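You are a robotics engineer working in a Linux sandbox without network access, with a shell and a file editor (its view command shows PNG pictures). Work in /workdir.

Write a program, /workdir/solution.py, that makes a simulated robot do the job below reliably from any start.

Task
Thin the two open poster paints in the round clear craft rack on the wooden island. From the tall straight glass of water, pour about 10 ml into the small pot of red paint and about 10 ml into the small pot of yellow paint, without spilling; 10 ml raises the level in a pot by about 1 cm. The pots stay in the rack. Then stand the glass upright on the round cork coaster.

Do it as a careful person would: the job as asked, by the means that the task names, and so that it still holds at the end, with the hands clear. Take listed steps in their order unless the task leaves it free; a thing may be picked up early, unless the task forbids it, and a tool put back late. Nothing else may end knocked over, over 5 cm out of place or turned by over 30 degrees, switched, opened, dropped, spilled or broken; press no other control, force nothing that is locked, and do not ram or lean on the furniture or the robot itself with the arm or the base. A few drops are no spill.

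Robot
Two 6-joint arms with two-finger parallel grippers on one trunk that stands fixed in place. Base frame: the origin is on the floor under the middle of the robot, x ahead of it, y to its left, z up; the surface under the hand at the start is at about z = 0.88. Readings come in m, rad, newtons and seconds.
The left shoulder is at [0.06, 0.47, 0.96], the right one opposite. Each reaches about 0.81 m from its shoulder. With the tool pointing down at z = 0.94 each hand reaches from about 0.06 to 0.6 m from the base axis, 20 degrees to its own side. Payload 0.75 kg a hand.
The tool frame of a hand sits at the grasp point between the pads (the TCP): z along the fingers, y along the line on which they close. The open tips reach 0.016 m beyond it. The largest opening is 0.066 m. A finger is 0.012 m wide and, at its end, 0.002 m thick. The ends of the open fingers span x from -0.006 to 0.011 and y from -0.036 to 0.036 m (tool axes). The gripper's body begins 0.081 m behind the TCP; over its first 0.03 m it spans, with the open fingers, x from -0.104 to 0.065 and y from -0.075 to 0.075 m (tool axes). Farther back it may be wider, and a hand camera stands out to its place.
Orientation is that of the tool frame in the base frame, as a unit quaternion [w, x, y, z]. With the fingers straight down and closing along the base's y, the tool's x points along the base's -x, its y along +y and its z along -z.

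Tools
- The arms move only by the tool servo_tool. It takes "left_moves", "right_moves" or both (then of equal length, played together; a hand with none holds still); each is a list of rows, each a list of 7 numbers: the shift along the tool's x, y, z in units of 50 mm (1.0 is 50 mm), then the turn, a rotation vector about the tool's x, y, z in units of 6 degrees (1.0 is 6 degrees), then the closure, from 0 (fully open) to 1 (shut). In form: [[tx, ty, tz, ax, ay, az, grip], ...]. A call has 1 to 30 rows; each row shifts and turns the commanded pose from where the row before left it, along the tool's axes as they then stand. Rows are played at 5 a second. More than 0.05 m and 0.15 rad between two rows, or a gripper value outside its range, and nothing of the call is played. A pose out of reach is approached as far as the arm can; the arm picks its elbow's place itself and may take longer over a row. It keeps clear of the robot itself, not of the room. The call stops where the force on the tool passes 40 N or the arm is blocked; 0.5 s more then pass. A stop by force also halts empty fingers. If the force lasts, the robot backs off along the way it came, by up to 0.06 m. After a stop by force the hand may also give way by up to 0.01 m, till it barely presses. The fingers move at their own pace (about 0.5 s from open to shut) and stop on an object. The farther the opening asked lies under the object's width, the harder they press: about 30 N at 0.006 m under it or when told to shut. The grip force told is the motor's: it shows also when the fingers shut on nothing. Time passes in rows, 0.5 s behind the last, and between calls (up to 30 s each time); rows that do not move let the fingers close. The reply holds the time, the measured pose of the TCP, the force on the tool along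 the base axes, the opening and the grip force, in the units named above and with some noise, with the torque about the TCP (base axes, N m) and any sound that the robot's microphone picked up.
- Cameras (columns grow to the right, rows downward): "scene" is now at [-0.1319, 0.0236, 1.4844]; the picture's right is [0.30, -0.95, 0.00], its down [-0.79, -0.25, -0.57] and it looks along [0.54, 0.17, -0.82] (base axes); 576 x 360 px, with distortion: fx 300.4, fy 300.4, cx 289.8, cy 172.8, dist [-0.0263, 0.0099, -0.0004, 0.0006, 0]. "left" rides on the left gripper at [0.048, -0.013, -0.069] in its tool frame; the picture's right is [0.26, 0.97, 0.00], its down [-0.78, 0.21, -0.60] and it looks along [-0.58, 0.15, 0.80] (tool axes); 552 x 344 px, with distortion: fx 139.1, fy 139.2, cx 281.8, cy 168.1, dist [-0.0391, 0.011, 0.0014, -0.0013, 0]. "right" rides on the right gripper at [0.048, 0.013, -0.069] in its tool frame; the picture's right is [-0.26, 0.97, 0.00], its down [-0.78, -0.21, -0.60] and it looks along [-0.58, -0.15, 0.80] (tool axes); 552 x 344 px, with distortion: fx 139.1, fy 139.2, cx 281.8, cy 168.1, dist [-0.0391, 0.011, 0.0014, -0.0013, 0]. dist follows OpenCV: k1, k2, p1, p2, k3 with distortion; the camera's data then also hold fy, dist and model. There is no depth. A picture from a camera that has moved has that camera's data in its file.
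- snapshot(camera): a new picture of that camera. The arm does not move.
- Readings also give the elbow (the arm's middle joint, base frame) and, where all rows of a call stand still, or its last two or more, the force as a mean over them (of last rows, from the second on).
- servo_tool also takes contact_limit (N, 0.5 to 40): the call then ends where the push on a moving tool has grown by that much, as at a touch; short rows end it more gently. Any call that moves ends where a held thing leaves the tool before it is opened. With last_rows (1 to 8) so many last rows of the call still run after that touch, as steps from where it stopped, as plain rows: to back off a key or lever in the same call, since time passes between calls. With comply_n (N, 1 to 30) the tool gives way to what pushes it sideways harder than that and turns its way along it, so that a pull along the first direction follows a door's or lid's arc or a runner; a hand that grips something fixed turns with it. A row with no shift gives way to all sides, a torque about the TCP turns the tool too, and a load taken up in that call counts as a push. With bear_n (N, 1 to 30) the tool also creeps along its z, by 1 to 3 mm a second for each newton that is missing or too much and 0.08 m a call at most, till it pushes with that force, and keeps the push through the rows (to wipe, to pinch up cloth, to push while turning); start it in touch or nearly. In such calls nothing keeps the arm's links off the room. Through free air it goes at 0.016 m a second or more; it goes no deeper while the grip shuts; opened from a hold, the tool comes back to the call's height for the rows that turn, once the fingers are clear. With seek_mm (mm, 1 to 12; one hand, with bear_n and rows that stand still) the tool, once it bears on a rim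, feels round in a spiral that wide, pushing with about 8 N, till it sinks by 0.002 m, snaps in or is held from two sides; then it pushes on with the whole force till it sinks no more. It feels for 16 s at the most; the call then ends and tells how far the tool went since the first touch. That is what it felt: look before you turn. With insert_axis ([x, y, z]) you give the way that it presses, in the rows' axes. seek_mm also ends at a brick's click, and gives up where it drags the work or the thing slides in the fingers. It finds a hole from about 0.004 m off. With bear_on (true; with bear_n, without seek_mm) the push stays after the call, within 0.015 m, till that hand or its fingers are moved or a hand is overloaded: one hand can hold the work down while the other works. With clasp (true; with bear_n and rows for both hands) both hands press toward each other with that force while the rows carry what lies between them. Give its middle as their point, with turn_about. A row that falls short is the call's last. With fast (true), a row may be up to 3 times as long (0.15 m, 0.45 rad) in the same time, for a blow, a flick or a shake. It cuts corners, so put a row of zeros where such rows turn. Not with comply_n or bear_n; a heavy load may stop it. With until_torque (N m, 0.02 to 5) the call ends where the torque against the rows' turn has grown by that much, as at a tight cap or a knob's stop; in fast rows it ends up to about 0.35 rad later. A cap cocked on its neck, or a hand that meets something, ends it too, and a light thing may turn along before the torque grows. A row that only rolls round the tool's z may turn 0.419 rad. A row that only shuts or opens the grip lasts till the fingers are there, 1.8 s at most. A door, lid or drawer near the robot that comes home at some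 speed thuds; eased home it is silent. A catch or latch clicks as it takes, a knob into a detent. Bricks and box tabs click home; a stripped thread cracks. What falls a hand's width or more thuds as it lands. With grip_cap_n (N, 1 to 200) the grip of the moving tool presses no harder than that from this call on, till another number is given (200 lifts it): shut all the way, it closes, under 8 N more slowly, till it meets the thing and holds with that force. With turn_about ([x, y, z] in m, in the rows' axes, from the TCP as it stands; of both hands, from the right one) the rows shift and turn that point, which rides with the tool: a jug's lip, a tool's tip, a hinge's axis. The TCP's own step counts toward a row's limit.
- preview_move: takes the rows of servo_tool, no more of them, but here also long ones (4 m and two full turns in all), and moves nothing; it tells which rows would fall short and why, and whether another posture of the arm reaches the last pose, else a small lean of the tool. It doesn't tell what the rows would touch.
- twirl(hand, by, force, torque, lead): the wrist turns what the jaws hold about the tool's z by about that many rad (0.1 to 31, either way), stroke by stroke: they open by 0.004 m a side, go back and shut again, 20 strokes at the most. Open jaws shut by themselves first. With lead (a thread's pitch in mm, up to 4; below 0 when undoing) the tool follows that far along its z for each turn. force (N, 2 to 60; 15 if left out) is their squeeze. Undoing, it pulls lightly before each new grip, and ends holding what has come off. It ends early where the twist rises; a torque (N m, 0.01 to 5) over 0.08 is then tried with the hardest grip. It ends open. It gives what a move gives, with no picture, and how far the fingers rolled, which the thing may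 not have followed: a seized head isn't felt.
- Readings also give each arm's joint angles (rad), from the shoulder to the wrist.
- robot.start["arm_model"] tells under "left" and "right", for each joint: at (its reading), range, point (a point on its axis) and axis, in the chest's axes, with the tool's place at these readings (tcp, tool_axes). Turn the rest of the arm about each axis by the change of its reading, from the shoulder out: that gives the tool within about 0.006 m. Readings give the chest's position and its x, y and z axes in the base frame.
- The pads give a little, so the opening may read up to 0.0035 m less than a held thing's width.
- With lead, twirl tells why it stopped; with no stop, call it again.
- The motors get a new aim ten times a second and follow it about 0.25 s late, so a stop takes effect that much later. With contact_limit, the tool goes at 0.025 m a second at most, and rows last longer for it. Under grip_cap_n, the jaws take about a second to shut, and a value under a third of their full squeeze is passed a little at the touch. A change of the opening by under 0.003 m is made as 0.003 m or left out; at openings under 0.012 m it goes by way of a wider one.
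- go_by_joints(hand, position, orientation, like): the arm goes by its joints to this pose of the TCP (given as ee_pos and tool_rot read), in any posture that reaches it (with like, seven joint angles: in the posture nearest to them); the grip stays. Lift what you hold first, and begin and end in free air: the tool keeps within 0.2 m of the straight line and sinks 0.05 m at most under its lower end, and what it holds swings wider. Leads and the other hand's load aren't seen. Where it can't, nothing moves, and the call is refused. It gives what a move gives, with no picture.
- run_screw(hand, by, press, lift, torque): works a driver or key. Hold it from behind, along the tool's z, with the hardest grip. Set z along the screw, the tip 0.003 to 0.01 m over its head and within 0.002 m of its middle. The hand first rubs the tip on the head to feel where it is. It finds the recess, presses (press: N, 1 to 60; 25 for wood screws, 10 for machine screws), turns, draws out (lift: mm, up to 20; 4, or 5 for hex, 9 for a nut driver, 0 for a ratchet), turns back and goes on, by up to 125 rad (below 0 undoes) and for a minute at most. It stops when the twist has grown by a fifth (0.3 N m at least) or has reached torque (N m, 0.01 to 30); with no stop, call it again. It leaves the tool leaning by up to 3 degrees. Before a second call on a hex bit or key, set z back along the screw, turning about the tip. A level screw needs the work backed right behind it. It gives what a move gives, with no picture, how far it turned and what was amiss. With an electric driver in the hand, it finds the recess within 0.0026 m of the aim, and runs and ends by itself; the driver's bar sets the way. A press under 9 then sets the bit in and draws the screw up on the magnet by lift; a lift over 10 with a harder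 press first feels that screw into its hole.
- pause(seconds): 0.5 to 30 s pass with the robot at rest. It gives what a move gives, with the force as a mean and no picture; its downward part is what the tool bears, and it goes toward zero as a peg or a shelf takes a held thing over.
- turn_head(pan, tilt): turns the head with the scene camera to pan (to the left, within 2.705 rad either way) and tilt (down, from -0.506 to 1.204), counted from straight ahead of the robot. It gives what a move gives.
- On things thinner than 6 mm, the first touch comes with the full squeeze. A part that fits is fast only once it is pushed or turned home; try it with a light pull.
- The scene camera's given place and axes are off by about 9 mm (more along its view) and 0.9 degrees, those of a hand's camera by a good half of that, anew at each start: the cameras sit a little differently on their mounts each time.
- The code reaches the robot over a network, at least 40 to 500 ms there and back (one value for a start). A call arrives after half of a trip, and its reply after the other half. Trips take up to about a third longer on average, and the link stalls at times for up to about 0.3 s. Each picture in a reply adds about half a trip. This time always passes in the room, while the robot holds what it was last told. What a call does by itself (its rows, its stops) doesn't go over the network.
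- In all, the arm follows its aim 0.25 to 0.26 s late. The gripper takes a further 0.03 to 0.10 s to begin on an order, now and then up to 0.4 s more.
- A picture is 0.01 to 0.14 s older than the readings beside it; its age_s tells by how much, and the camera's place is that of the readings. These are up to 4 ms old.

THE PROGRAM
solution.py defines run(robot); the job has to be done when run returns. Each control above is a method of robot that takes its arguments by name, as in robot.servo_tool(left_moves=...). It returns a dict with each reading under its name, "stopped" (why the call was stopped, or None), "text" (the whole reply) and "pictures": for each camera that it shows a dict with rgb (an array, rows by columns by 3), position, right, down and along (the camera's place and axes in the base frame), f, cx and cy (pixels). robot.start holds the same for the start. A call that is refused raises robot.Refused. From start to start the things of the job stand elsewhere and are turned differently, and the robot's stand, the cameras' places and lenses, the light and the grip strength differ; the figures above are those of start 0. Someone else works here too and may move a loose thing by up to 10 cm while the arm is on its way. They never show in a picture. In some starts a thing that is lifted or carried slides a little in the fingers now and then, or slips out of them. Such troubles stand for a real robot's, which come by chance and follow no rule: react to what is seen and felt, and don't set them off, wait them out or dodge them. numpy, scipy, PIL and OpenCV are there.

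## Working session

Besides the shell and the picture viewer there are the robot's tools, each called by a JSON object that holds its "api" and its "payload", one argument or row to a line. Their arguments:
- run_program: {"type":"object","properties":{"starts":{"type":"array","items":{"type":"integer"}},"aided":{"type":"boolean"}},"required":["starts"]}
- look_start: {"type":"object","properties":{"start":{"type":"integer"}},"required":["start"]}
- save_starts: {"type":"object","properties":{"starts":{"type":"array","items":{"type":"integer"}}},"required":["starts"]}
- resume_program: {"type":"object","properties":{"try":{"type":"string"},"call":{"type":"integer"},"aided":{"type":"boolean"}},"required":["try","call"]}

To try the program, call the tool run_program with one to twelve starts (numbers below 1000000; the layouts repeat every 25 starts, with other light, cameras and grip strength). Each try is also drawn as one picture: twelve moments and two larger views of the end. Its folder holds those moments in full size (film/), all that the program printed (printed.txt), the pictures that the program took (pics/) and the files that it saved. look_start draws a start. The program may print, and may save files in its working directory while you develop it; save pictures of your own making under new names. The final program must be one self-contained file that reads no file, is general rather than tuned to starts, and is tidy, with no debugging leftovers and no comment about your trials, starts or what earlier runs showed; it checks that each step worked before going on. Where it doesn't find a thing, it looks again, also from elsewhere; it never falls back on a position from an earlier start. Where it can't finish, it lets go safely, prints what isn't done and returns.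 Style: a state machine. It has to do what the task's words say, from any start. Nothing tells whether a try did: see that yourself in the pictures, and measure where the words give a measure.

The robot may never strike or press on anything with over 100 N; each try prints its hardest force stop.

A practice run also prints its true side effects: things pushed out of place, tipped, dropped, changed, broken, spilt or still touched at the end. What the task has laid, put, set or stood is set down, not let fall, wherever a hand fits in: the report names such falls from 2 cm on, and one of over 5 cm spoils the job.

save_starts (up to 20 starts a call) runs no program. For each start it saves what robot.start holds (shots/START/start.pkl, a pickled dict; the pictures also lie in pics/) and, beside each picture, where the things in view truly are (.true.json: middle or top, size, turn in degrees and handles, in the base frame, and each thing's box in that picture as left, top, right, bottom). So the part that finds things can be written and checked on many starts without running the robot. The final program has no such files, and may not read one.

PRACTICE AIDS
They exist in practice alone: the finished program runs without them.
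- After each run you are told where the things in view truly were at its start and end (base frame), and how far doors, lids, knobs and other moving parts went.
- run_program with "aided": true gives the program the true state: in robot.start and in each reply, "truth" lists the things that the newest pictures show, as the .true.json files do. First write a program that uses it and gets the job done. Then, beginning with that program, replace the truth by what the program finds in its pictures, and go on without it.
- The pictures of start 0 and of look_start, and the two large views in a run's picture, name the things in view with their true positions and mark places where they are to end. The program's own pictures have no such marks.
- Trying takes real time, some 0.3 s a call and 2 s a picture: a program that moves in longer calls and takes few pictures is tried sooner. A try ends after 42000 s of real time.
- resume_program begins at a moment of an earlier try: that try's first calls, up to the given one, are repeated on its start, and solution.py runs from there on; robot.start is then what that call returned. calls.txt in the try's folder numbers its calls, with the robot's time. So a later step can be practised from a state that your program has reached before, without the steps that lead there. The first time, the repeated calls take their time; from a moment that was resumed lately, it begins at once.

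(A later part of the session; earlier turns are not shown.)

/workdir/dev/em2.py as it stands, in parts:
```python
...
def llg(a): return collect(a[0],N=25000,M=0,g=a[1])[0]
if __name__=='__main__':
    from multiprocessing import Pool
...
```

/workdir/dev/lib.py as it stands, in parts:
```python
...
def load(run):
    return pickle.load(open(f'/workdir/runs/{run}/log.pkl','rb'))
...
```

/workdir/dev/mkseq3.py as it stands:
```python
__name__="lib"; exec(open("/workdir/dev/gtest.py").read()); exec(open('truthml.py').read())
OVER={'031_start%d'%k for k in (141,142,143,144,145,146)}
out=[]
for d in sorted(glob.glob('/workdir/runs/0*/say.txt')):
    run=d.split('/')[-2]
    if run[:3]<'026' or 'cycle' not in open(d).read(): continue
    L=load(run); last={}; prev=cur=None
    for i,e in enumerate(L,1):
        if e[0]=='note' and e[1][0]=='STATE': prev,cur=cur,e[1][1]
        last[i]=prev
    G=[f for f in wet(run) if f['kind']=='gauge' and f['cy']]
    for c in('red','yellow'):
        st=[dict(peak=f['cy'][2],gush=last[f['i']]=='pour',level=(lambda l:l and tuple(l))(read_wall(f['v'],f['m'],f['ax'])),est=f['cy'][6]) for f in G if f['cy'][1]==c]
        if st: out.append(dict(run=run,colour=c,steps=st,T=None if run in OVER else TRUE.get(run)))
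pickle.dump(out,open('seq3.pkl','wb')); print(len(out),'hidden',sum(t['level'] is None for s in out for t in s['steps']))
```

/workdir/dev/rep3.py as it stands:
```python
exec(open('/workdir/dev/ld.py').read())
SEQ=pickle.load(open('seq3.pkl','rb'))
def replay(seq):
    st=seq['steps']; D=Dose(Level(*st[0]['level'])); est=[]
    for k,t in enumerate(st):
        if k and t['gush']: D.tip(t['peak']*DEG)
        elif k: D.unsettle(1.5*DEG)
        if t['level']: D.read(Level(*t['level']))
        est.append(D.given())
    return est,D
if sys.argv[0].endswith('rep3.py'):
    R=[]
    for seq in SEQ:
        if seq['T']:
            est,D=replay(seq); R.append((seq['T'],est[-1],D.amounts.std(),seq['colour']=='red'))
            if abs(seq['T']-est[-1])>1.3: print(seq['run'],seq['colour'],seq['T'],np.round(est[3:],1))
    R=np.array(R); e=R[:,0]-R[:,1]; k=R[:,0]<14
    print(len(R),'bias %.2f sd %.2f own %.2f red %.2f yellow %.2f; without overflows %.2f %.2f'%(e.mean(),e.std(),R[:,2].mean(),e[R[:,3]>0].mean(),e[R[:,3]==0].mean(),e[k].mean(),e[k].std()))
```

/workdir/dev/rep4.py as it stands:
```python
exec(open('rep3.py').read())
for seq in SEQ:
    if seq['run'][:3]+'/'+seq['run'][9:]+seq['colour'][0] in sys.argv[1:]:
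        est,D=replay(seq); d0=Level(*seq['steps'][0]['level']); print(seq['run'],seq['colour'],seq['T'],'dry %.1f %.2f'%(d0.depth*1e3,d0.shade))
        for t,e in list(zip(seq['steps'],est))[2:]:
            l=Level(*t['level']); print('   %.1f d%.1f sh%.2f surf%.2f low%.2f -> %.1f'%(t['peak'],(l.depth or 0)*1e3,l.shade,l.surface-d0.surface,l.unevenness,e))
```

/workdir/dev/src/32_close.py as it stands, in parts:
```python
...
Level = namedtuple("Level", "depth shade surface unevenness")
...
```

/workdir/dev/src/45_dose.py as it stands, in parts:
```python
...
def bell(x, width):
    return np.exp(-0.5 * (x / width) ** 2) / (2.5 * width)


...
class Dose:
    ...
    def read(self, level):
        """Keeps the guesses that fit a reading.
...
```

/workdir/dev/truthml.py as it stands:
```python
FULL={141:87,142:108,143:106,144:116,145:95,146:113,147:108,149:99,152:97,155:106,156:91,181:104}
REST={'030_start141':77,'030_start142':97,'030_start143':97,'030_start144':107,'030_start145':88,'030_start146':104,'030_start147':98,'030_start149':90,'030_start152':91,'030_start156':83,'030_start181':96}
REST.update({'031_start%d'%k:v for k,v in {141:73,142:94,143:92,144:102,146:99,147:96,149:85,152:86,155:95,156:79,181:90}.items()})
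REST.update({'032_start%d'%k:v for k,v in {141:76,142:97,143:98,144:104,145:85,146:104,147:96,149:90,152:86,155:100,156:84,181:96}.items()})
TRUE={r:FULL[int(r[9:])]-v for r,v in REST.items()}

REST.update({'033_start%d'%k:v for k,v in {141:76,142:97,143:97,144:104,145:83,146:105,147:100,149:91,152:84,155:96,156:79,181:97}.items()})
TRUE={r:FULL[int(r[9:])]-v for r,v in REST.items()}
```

View /workdir/dev/s.png

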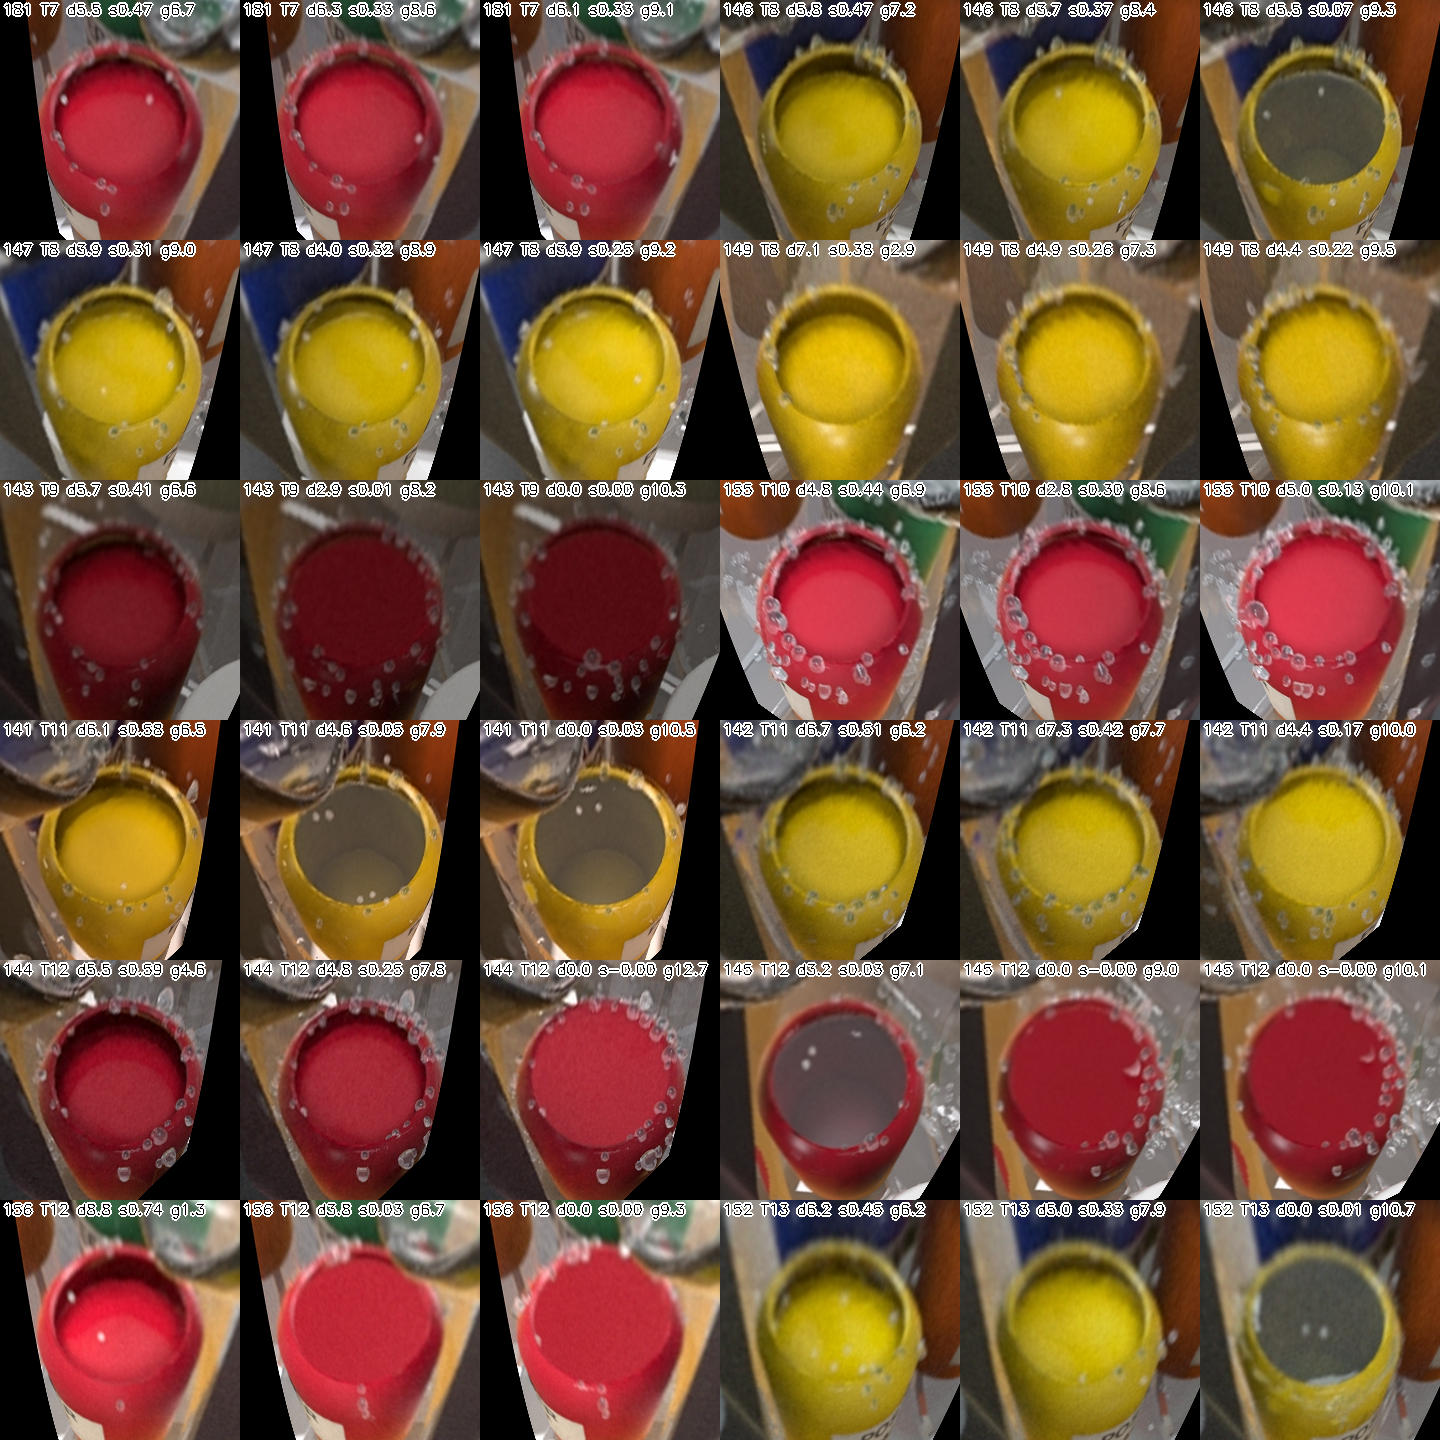

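```bash
cd /workdir/dev; cat ld.py; time python mkseq3.py; python rep3.py; cat > fin.py <<'E'
exec(open('rep3.py').read())
R=[]
for seq in SEQ:
    if seq['T']:
        est,D=replay(seq); d0=Level(*seq['steps'][0]['level']); l=Level(*seq['steps'][-1]['level'])
        R.append((seq['T'],seq['run'][:3]+'/'+seq['run'][9:]+seq['colour'][0],est[-1],D.amounts.std(),d0.depth*1e3,d0.shade,(l.depth or 0)*1e3,l.shade,l.surface-d0.surface,l.unevenness,len(est)))
for r in sorted(R): print('%2d %s est %.1f±%.1f dry %.1f %.2f | d %.1f sh %.2f surf %.2f un %.2f n%d'%r)
E
python fin.py
```

```text
import sys,time,pickle,json,glob; sys.path.insert(0,'/workdir/dev')
for _f in sorted(glob.glob('/workdir/dev/src/[1-5]*.py')): exec(open(_f).read())
from layouts import layout
np.set_printoptions(precision=1,suppress=True,linewidth=200)
def loadpic(f):
    d=json.load(open(f.replace('.png','.json'))); d['rgb']=cv2.imread(f)[...,::-1].copy(); return d
def draw(view,sets,scale=2):
    im=cv2.resize(view.rgb[...,::-1],None,fx=scale,fy=scale,interpolation=cv2.INTER_CUBIC)
    for X,c in sets:
        for u in view.project(np.atleast_2d(X)): cv2.circle(im,tuple(((u+0.5)*scale).astype(int)),1,c,-1)
    return im
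def tile(ims,cols,out='/workdir/dev/s.png'):
    ims=list(ims)
    while len(ims)%cols: ims.append(ims[0]*0)
    cv2.imwrite(out,np.vstack([np.hstack(ims[i:i+cols]) for i in range(0,len(ims),cols)]))
def note(*a): pass
116 hidden 0
030_start141 red 10 [ 0.1  2.7  4.3  4.9  5.7  5.3  9.6 11.7]
030_start143 red 9 [ 0.2  7.5 10.4]
030_start145 red 7 [1.1 6.3 8.4]
030_start146 red 9 [0.4 4.3 6.5 7.3]
031_start152 yellow 11 [0.1 2.2 3.9 5.8 6.9 8.1 9.5]
031_start181 yellow 14 [ 4.   8.4  9.2  9.3  9.5  9.4  9.1  9.2 10.8]
032_start144 yellow 12 [ 4.   7.7 10.5]
033_start145 red 12 [ 0.   0.2  2.1  2.5  4.6  5.6  7.   8.9 10. ]
033_start149 yellow 8 [0.1 2.9 7.4 9.6]
033_start152 yellow 13 [ 0.1  0.9  1.3  1.8  2.8  4.4  6.2  8.  10.8]
033_start156 red 12 [0.  0.1 0.3 1.2 6.6 9.3]
033_start181 red 7 [0.  2.1 3.7 5.3 6.7 8.6 9. ]
41 bias 0.11 sd 1.23 own 1.04 red -0.01 yellow 0.28; without overflows 0.01 1.15
 6 030/152r est 6.2±0.6 dry 10.0 0.62 | d 5.8 sh 0.11 surf -0.02 un 0.03 n7
 6 032/155y est 6.1±0.5 dry 11.8 0.92 | d 6.0 sh 0.73 surf 0.25 un 0.32 n7
 7 030/145r est 8.4±1.3 dry 9.1 0.76 | d 0.0 sh 0.00 surf -0.08 un 0.06 n6
 7 032/156y est 8.1±0.7 dry 11.6 0.77 | d 7.1 sh 0.43 surf 0.26 un 0.16 n9
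 7 033/181r est 9.0±0.9 dry 10.1 0.61 | d 6.1 sh 0.33 surf 0.25 un 0.13 n10
 8 030/156r est 7.1±0.7 dry 9.7 0.61 | d 3.5 sh 0.02 surf -0.02 un 0.02 n8
 8 030/181r est 8.5±1.1 dry 10.0 0.61 | d 0.0 sh -0.00 surf 0.01 un 0.02 n7
 8 032/143y est 8.1±0.4 dry 12.0 0.74 | d 4.3 sh 0.09 surf 0.04 un 0.01 n7
 8 032/181y est 8.5±0.6 dry 11.2 0.78 | d 3.5 sh 0.03 surf -0.13 un 0.01 n8
 8 033/146y est 9.2±1.0 dry 11.3 0.71 | d 5.5 sh 0.07 surf -0.30 un 0.03 n10
 8 033/147y est 9.2±0.8 dry 11.1 0.73 | d 3.9 sh 0.25 surf 0.14 un 0.11 n11
 8 033/149y est 9.6±1.0 dry 10.2 0.47 | d 4.4 sh 0.22 surf -0.02 un 0.12 n7
 9 030/143r est 10.4±1.6 dry 10.4 0.58 | d 0.0 sh 0.01 surf 0.00 un 0.03 n6
 9 030/144r est 9.6±1.0 dry 10.6 0.64 | d 0.0 sh 0.02 surf -0.09 un 0.03 n7
 9 030/146r est 7.3±0.8 dry 10.0 0.67 | d 4.3 sh 0.03 surf -0.18 un 0.03 n7
 9 030/149r est 8.0±1.4 dry 10.1 0.63 | d 7.4 sh 0.37 surf 0.20 un 0.11 n9
 9 032/146r est 8.0±0.9 dry 10.1 0.62 | d 4.0 sh 0.34 surf 0.34 un 0.10 n6
 9 032/149r est 9.9±1.2 dry 9.9 0.61 | d 0.0 sh 0.01 surf -0.08 un 0.03 n8
 9 033/143r est 10.3±1.2 dry 10.7 0.59 | d 0.0 sh 0.00 surf 0.03 un 0.03 n9
10 030/141r est 11.7±1.0 dry 11.0 0.68 | d 3.6 sh 0.04 surf 0.10 un 0.07 n11
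10 030/147r est 10.0±0.9 dry 10.8 0.67 | d 3.5 sh 0.14 surf 0.18 un 0.08 n8
10 032/145y est 10.3±1.0 dry 11.8 0.74 | d 0.0 sh 0.02 surf -0.37 un 0.03 n12
10 033/155r est 10.2±0.8 dry 10.3 0.62 | d 5.0 sh 0.13 surf 0.24 un 0.09 n9
11 030/142r est 10.9±0.9 dry 10.1 0.62 | d 4.1 sh 0.04 surf 0.33 un 0.03 n7
11 031/152y est 9.5±0.9 dry 11.6 0.69 | d 4.1 sh 0.02 surf 0.13 un 0.02 n10
11 031/155y est 10.9±0.8 dry 12.0 0.89 | d 4.1 sh 0.13 surf 0.35 un 0.05 n9
11 032/141r est 10.4±0.8 dry 10.9 0.64 | d 4.0 sh 0.14 surf 0.24 un 0.09 n9
11 032/142r est 9.8±1.1 dry 10.3 0.65 | d 0.0 sh 0.00 surf -0.06 un 0.02 n8
11 032/152r est 10.8±0.8 dry 10.1 0.65 | d 4.8 sh 0.11 surf 0.23 un 0.06 n9
11 033/141y est 10.6±1.2 dry 10.8 0.79 | d 0.0 sh 0.03 surf -0.46 un 0.04 n12
11 033/142y est 10.1±0.8 dry 11.9 0.78 | d 4.4 sh 0.17 surf 0.16 un 0.07 n9
12 031/147y est 11.7±1.3 dry 11.4 0.73 | d 0.0 sh 0.01 surf -0.04 un 0.01 n8
12 031/156y est 12.1±1.3 dry 11.2 0.75 | d 14.2 sh 0.06 surf 0.20 un 0.04 n9
12 032/144y est 10.5±1.8 dry 10.9 0.87 | d 2.9 sh -0.01 surf 0.12 un 0.04 n6
12 032/147r est 12.9±1.1 dry 10.5 0.65 | d 0.0 sh 0.02 surf 0.40 un 0.06 n7
12 033/144r est 12.8±1.3 dry 9.7 0.62 | d 0.0 sh -0.00 surf 0.26 un 0.03 n9
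12 033/145r est 10.0±1.3 dry 9.4 0.81 | d 0.0 sh -0.00 surf -0.13 un 0.01 n12
12 033/156r est 9.3±1.3 dry 10.1 0.62 | d 0.0 sh 0.00 surf 0.07 un 0.02 n9
13 033/152y est 10.8±1.1 dry 11.3 0.67 | d 0.0 sh 0.01 surf -0.27 un 0.04 n12
14 031/149y est 12.9±1.4 dry 10.3 0.50 | d 0.0 sh 0.02 surf 0.04 un 0.02 n9
14 031/181y est 10.8±2.1 dry 10.9 0.77 | d 0.0 sh 0.00 surf -0.11 un 0.01 n12
real	0m10.309s
user	0m7.695s
sys	0m1.960s
```

```bash
cd /workdir/dev; grep -n "def read_wall" -A62 src/32_close.py; cat dsim4.py
```

```text
264:def read_wall(view, mouth, up):
265-    """The level in a pot, or None if its far wall is hidden."""
266-    image, sight = smooth(np.log(view.rgb.sum(2) + 40.0), 0.4), mouth - view.place
267-    ahead, angles = unit(across(sight, up)), np.linspace(-0.5, 0.5, 21)[:, None]
268-    under_neck = (POT_BORE - POT_MOUTH) * -(sight @ up) / (sight @ ahead + POT_MOUTH)
269-    depths = np.arange(under_neck - 0.0005, 0.016, 0.0001)
270-    wall = mouth + POT_BORE * (np.cos(angles) * ahead + np.sin(angles) * np.cross(up, ahead))
271-    wall = wall[:, None] - depths[:, None] * up
272-    wall = wall[view.shows(wall[:, len(depths) // 3])]
273-    spots = grid(np.arange(-0.012, 0.0055, 0.001), np.arange(-0.012, 0.0125, 0.001))
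274-    spots = mouth + spots[norm(spots) < 0.0125] @ [ahead, np.cross(up, ahead)]
275-    if len(wall) < 7 or view.shows(spots).mean() < 0.3:
276-        return None
277-    light = np.percentile(view.read(image, wall), 30, axis=0)
278-    ends = depths[light - np.minimum.accumulate(light) > 0.12]
279-    dim, surface = np.percentile(view.read(smooth(image, 0.9), spots[view.shows(spots)]), [4, 50])
280-    return Level(ends[0] if len(ends) else None, surface - light[depths > 0.003].mean(), surface, surface - dim)
281-
282-
exec(open('/workdir/dev/ld.py').read())
import em2
p,g,_=pickle.load(open('em2.pkl','rb'))
GUESSES=2000
def world(seed):
    rng=np.random.default_rng(seed); n=rng.normal
    span=2.8*np.exp(n()*0.38); onset=78+n()*1.6-span; tpm=0.14*np.exp(n()*0.3); dry=rng.choice([10.2,11.4])+n()*0.4; bias=n()*0.75; dd=0.62+(dry-10.2)*0.15+n()*0.07; a=0.0; reg=True
    def look():
        r=dry-a/1.05; u=10.8+0.5*(dry-10.8)-a/1.07+bias
        none=rng.random()<0.004+0.9*em2.sig(((-1.3 if reg else 2.1)-r)/0.45)
        d=max(r+(0.39*min(a/6,1)-0.34*min(a/.3,1)*np.exp(-a/2) if reg else -0.18),3.2)+n()*(0.2 if a<0.1 else 0.55)
        if rng.random()<(0.02+em2.sig((3.6-r)/0.7))*(1 if reg else 0.4): d=max(4.2,r+2)+n()*1.1
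        sh=min(0.088*max(u+0.95,0),dd) if reg else 0.075*max(r-3.1,0)
        wrong=rng.random()<(0.15 if sh<0.1 else 0.02)
        return Level(None if none else d*1e-3,sh+n()*(0.015+0.06*sh),0.3 if reg!=wrong else 0,0)
    D=Dose(Level((dry+n()*0.2)*1e-3,dd,0,0)); k=0; wet=0
    while not D.over() and k<30:
        pk=D.next_peak(); D.tip(pk); k+=1; onset+=n()*(1.2 if rng.random()<0.04 else 0.2)
        q=2.6*(max(pk/DEG+n()*0.31-onset-tpm*a,0)/span)**1.83*np.exp(n()*0.18); a+=q; wet+=q>0.15
        if a>3 and q>0.3 and rng.random()<0.4: reg=rng.random()<0.5
        D.read(look())
    return a,k,wet,D.given()
def trial(cfg):
    globals().update(cfg); R=np.array([world(s) for s in range(1200)]); a=R[:,0]
    return '%s mean %.2f sd %.2f  <7 %.1f%% <8 %.1f%% >12 %.1f%% >13 %.1f%% >14 %.1f%% cycles %.1f wet %.1f'%({k:round(v/DEG,2) if 'STEP' in k else v for k,v in cfg.items()},a.mean(),a.std(),*(100*m.mean() for m in (a<7,a<8,a>12,a>13,a>14)),R[:,1].mean(),R[:,2].mean())
from multiprocessing import Pool
base=dict(DOSE=10.0,PORTION=2.3,LEAST_PORTION=1.2,OVERSHOOT=1.2,STEP_WHEN_HIDDEN=0.6*DEG,STEP_WHEN_DRY=2.2*DEG)
C=[{**base,**c} for c in eval(sys.argv[1])]
for r in Pool(2).map(trial,C,1): print(r)
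```

```bash
cd /workdir/dev; python rep4.py 033/181r 033/147y 033/149y 033/146y 033/145r 033/156r 033/152y 033/144r 031/181y 030/145r
```

```text
030_start145 red 7 dry 9.1 0.76
   74.9 d9.2 sh0.73 surf-0.03 low0.52 -> 0.0
   77.1 d7.7 sh0.75 surf0.13 low0.44 -> 1.1
   78.0 d3.0 sh0.01 surf-0.09 low0.07 -> 6.3
   77.4 d0.0 sh0.00 surf-0.08 low0.06 -> 8.4
031_start181 yellow 14 dry 10.9 0.77
   74.9 d11.0 sh0.76 surf-0.11 low0.68 -> 0.0
   77.1 d6.6 sh0.60 surf0.13 low0.24 -> 4.0
   77.1 d3.1 sh0.36 surf0.13 low0.14 -> 8.4
   76.9 d3.1 sh0.32 surf0.12 low0.14 -> 9.2
   76.2 d4.3 sh0.32 surf0.04 low0.11 -> 9.3
   76.9 d4.0 sh0.30 surf0.07 low0.10 -> 9.5
   77.6 d3.9 sh0.33 surf0.14 low0.10 -> 9.4
   78.3 d4.2 sh0.35 surf0.11 low0.08 -> 9.1
   79.0 d2.4 sh0.00 surf-0.07 low0.01 -> 9.2
   79.1 d0.0 sh0.00 surf-0.11 low0.01 -> 10.8
033_start144 red 12 dry 9.7 0.62
   73.1 d8.3 sh0.56 surf0.06 low0.38 -> 1.5
   74.0 d8.8 sh0.68 surf0.04 low0.56 -> 1.8
   74.7 d8.2 sh0.70 surf0.10 low0.57 -> 2.1
   75.7 d7.5 sh0.74 surf0.21 low0.52 -> 2.8
   76.3 d5.5 sh0.59 surf0.14 low0.33 -> 4.6
   76.6 d4.8 sh0.25 surf0.19 low0.09 -> 8.1
   76.8 d0.0 sh-0.00 surf0.26 low0.03 -> 12.8
033_start145 red 12 dry 9.4 0.81
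   74.1 d9.4 sh0.78 surf0.02 low0.51 -> 0.0
   75.9 d9.4 sh0.79 surf-0.04 low0.50 -> 0.0
   77.7 d9.0 sh0.86 surf-0.00 low0.63 -> 0.2
   79.1 d7.1 sh0.77 surf0.05 low0.61 -> 2.1
   79.3 d7.7 sh0.80 surf0.05 low0.54 -> 2.5
   80.0 d4.7 sh0.15 surf-0.10 low0.03 -> 4.6
   80.1 d4.0 sh0.11 surf-0.07 low0.03 -> 5.6
   80.7 d3.2 sh0.03 surf-0.07 low0.04 -> 7.0
   80.7 d0.0 sh-0.00 surf-0.12 low0.01 -> 8.9
   80.3 d0.0 sh-0.00 surf-0.13 low0.01 -> 10.0
033_start146 yellow 8 dry 11.3 0.71
   74.1 d11.4 sh0.71 surf0.04 low0.83 -> 0.0
   75.9 d11.0 sh0.73 surf0.03 low0.68 -> 0.1
   77.6 d7.8 sh0.61 surf0.15 low0.41 -> 3.4
   77.6 d6.9 sh0.56 surf0.17 low0.36 -> 5.2
   77.6 d6.4 sh0.52 surf0.16 low0.32 -> 6.2
   78.1 d5.8 sh0.47 surf0.17 low0.21 -> 7.1
   78.2 d3.7 sh0.37 surf0.23 low0.20 -> 8.4
   78.6 d5.5 sh0.07 surf-0.30 low0.03 -> 9.2
033_start147 yellow 8 dry 11.1 0.73
   74.1 d11.3 sh0.73 surf-0.11 low0.75 -> 0.0
   75.9 d11.1 sh0.75 surf0.04 low0.72 -> 0.0
   77.7 d7.8 sh0.56 surf0.06 low0.42 -> 3.0
   77.5 d6.6 sh0.53 surf0.05 low0.33 -> 5.1
   77.7 d4.1 sh0.40 surf0.01 low0.20 -> 7.6
   77.5 d4.0 sh0.31 surf0.05 low0.13 -> 8.6
   77.8 d3.9 sh0.31 surf0.08 low0.15 -> 9.0
   77.9 d4.0 sh0.32 surf0.02 low0.10 -> 8.9
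   78.3 d3.9 sh0.25 surf0.14 low0.11 -> 9.2
033_start149 yellow 8 dry 10.2 0.47
   74.1 d10.2 sh0.49 surf-0.07 low0.64 -> 0.0
   75.9 d9.9 sh0.46 surf-0.12 low0.52 -> 0.1
   77.7 d7.1 sh0.38 surf0.01 low0.26 -> 2.9
   77.5 d4.9 sh0.26 surf-0.00 low0.14 -> 7.4
   77.1 d4.4 sh0.22 surf-0.02 low0.12 -> 9.6
033_start152 yellow 13 dry 11.3 0.67
   74.1 d11.2 sh0.63 surf-0.06 low0.76 -> 0.0
   75.9 d11.1 sh0.63 surf0.02 low0.77 -> 0.1
   77.7 d10.1 sh0.65 surf0.07 low0.79 -> 0.9
   78.6 d10.2 sh0.65 surf0.04 low0.77 -> 1.3
   79.4 d10.0 sh0.66 surf0.09 low0.76 -> 1.8
   80.2 d8.9 sh0.62 surf0.05 low0.67 -> 2.8
   80.6 d7.4 sh0.56 surf0.25 low0.44 -> 4.4
   81.0 d6.2 sh0.45 surf0.22 low0.33 -> 6.2
   81.3 d5.0 sh0.33 surf0.23 low0.20 -> 8.0
   81.8 d0.0 sh0.01 surf-0.27 low0.04 -> 10.8
033_start156 red 12 dry 10.1 0.62
   74.1 d10.2 sh0.62 surf0.08 low0.46 -> 0.0
   75.9 d9.9 sh0.61 surf0.12 low0.44 -> 0.0
   77.7 d10.0 sh0.61 surf0.06 low0.39 -> 0.1
   79.5 d9.6 sh0.72 surf0.16 low0.40 -> 0.3
   80.4 d8.8 sh0.74 surf0.23 low0.37 -> 1.2
   81.1 d3.8 sh0.03 surf0.07 low0.03 -> 6.6
   80.8 d0.0 sh0.00 surf0.07 low0.02 -> 9.3
033_start181 red 7 dry 10.1 0.61
   74.1 d10.0 sh0.60 surf-0.13 low0.34 -> 0.0
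   75.9 d10.1 sh0.63 surf-0.04 low0.33 -> 0.0
   77.7 d7.7 sh0.74 surf0.13 low0.40 -> 2.1
   77.8 d6.8 sh0.69 surf0.19 low0.22 -> 3.7
   78.3 d5.7 sh0.56 surf0.17 low0.24 -> 5.3
   78.4 d5.5 sh0.47 surf0.23 low0.17 -> 6.7
   78.7 d6.3 sh0.33 surf0.21 low0.15 -> 8.6
   78.7 d6.1 sh0.33 surf0.25 low0.13 -> 9.0
```

```bash
cd /workdir/dev; cat > fitp.py <<'E'
exec(open('/workdir/dev/ld.py').read())
from scipy.special import erf
SEQ=pickle.load(open('seq3.pkl','rb'))
P0=dict(gone=12.2,gsd=0.8,slope=0.105,gn=0.2,tn=0.3,dr=0.2,mpm=1.05,lost=1.9,lostc=-1.0,bent=0.3,coff=-0.2,tpm=0.14,pw=1.8,span=2.7,ssd=0.3,es=0.6,ec=0.5,sh0=0.04,sh1=0.1,cs=0.075,lw=1.0)
SC=dict(gone=0.6,gsd=0.25,slope=0.015,gn=0.08,tn=0.1,dr=0.07,mpm=0.06,lost=0.6,lostc=0.7,bent=0.3,coff=0.3,tpm=0.04,pw=0.3,span=0.4,ssd=0.08,es=0.12,ec=0.12,sh0=0.012,sh1=0.04,cs=0.02,lw=0.3)
def efit(depth,room,spread,lost_at,lw):
    lost=np.interp(room,[lost_at-lw,lost_at+lw],[0.85,0.005])
    if depth is None: return lost
    true,false=bell(1e3*depth-room,spread),bell(1e3*depth-np.maximum(room+1.5,4.4),1.4)
    return (1-lost)*(true+np.interp(room,[2.5,5.5],[0.95,0.05])*(false-true))+0.003
def rp(seq,p,N=3000):
    rng=np.random.default_rng(0); n=lambda w:w*rng.standard_normal(N)
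    st=seq['steps']; dry=Level(*st[0]['level'])
    span=p['span']*np.exp(n(p['ssd'])); onset=78+n(3.2)-span; gone=p['gone']+n(p['gsd']); a=np.zeros(N); ll=0
    for k,t in enumerate(st):
        if k and t['gush']:
            onset=onset+n(np.where(rng.random(N)<0.04,1.2,p['dr']))
            a=a+2.3*(np.maximum(t['peak']+n(p['tn'])-onset-p['tpm']*a,0)/span)**p['pw']*np.exp(n(p['gn']))
        elif k: onset=onset+n(1.5)
        l=Level(*t['level']); room=1e3*dry.depth-a/p['mpm']
        bent=np.interp(a,[0,0.3,5],[0,-0.35,p['bent']]); s=np.clip(p['slope']*(gone-a),0,0.33+0.5*dry.shade)
        clear=efit(l.depth,room+bent,np.where(a<0.1,0.3,p['es']),p['lostc'],1.0)*(bell(l.shade-s,abs(p['sh0'])+abs(p['sh1'])*s)+0.05)
        cl=efit(l.depth,room+p['coff'],p['ec'],p['lost'],abs(p['lw']))*(bell(l.shade-p['cs']*np.maximum(room-3,0),0.04)+0.05)
        c=np.interp(l.surface-dry.surface+2*l.unevenness,[0.12,0.22],[0.01,0.99]); f=cl+c*(clear-cl); ll+=np.log(f.mean())
        cs=np.cumsum(f); i=np.minimum(np.searchsorted(cs,(np.arange(N)+0.5)/N*cs[-1]),N-1); span,onset,gone,a=span[i],onset[i],gone[i],a[i]
    lt=np.log((bell(a+0.15-seq['T'],0.5)).mean()+0.003) if seq['T'] else 0
    return ll,lt,a.mean(),a.std()
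def score(p,S=SEQ):
    R=np.array([rp(s,p) for s in S]); return R
def obj(x,S):
    p={k:P0[k]+SC[k]*v for k,v in zip(P0,x)}; R=score(p,S); return -(0.3*R[:,0].sum()+R[:,1].sum())+0.5*(x@x)
def report(p,S):
    S=[s for s in S if s['T']]; R=score(p,S); T=np.array([s['T'] for s in S]); e=T-R[:,2]
    return 'n%d lt %.2f bias %.2f sd %.2f own %.2f'%(len(S),R[:,1].mean(),e.mean(),e.std(),R[:,3].mean())
def fit(S,it=22,lam=24,seed=0):
    rng=np.random.default_rng(seed); m=np.zeros(len(P0)); sg=np.ones(len(P0))*0.6
    for _ in range(it):
        X=m+sg*rng.standard_normal((lam,len(m))); F=np.array([obj(x,S) for x in X]); E=X[np.argsort(F)[:lam//4]]
        sg=0.8*sg+0.2*np.sqrt(((E-m)**2).mean(0)); m=0.3*m+0.7*E.mean(0)
    return {k:P0[k]+SC[k]*v for k,v in zip(P0,m)}
def job(tag):
    S=[s for s in SEQ if s['T'] and s['run'][:3] not in tag]+[s for s in SEQ if not s['T']][::3]
    p=fit(S); out=[s for s in SEQ if s['run'][:3] in tag]
    return tag,{k:round(v,3) for k,v in p.items()},report(p,S),(report(P0,out),report(p,out)) if tag else ''
if __name__=='__main__':
    from multiprocessing import Pool
    t=time.time(); print(report(P0,SEQ),time.time()-t)
    for r in Pool(2).imap(job,[('033',),()]): print(r,flush=True)
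E
OMP_NUM_THREADS=1 timeout 570 python fitp.py
```

```text
n41 lt -1.49 bias 0.15 sd 1.22 own 1.05 0.15371417999267578
(('033',), {'gone': np.float64(11.845), 'gsd': np.float64(0.59), 'slope': np.float64(0.098), 'gn': np.float64(0.163), 'tn': np.float64(0.318), 'dr': np.float64(0.211), 'mpm': np.float64(1.085), 'lost': np.float64(2.296), 'lostc': np.float64(-0.666), 'bent': np.float64(0.395), 'coff': np.float64(-0.269), 'tpm': np.float64(0.142), 'pw': np.float64(1.99), 'span': np.float64(2.717), 'ssd': np.float64(0.306), 'es': np.float64(0.567), 'ec': np.float64(0.442), 'sh0': np.float64(0.03), 'sh1': np.float64(0.04), 'cs': np.float64(0.065), 'lw': np.float64(1.241)}, 'n29 lt -1.28 bias 0.34 sd 1.04 own 0.92', ('n12 lt -1.84 bias 0.07 sd 1.51 own 1.09', 'n12 lt -1.93 bias 0.34 sd 1.52 own 0.97'))
((), {'gone': np.float64(11.847), 'gsd': np.float64(0.688), 'slope': np.float64(0.09), 'gn': np.float64(0.156), 'tn': np.float64(0.317), 'dr': np.float64(0.244), 'mpm': np.float64(1.059), 'lost': np.float64(2.025), 'lostc': np.float64(-0.755), 'bent': np.float64(0.334), 'coff': np.float64(-0.244), 'tpm': np.float64(0.129), 'pw': np.float64(1.993), 'span': np.float64(2.74), 'ssd': np.float64(0.301), 'es': np.float64(0.545), 'ec': np.float64(0.399), 'sh0': np.float64(0.028), 'sh1': np.float64(0.041), 'cs': np.float64(0.069), 'lw': np.float64(1.202)}, 'n41 lt -1.43 bias 0.39 sd 1.20 own 0.93', '')
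```

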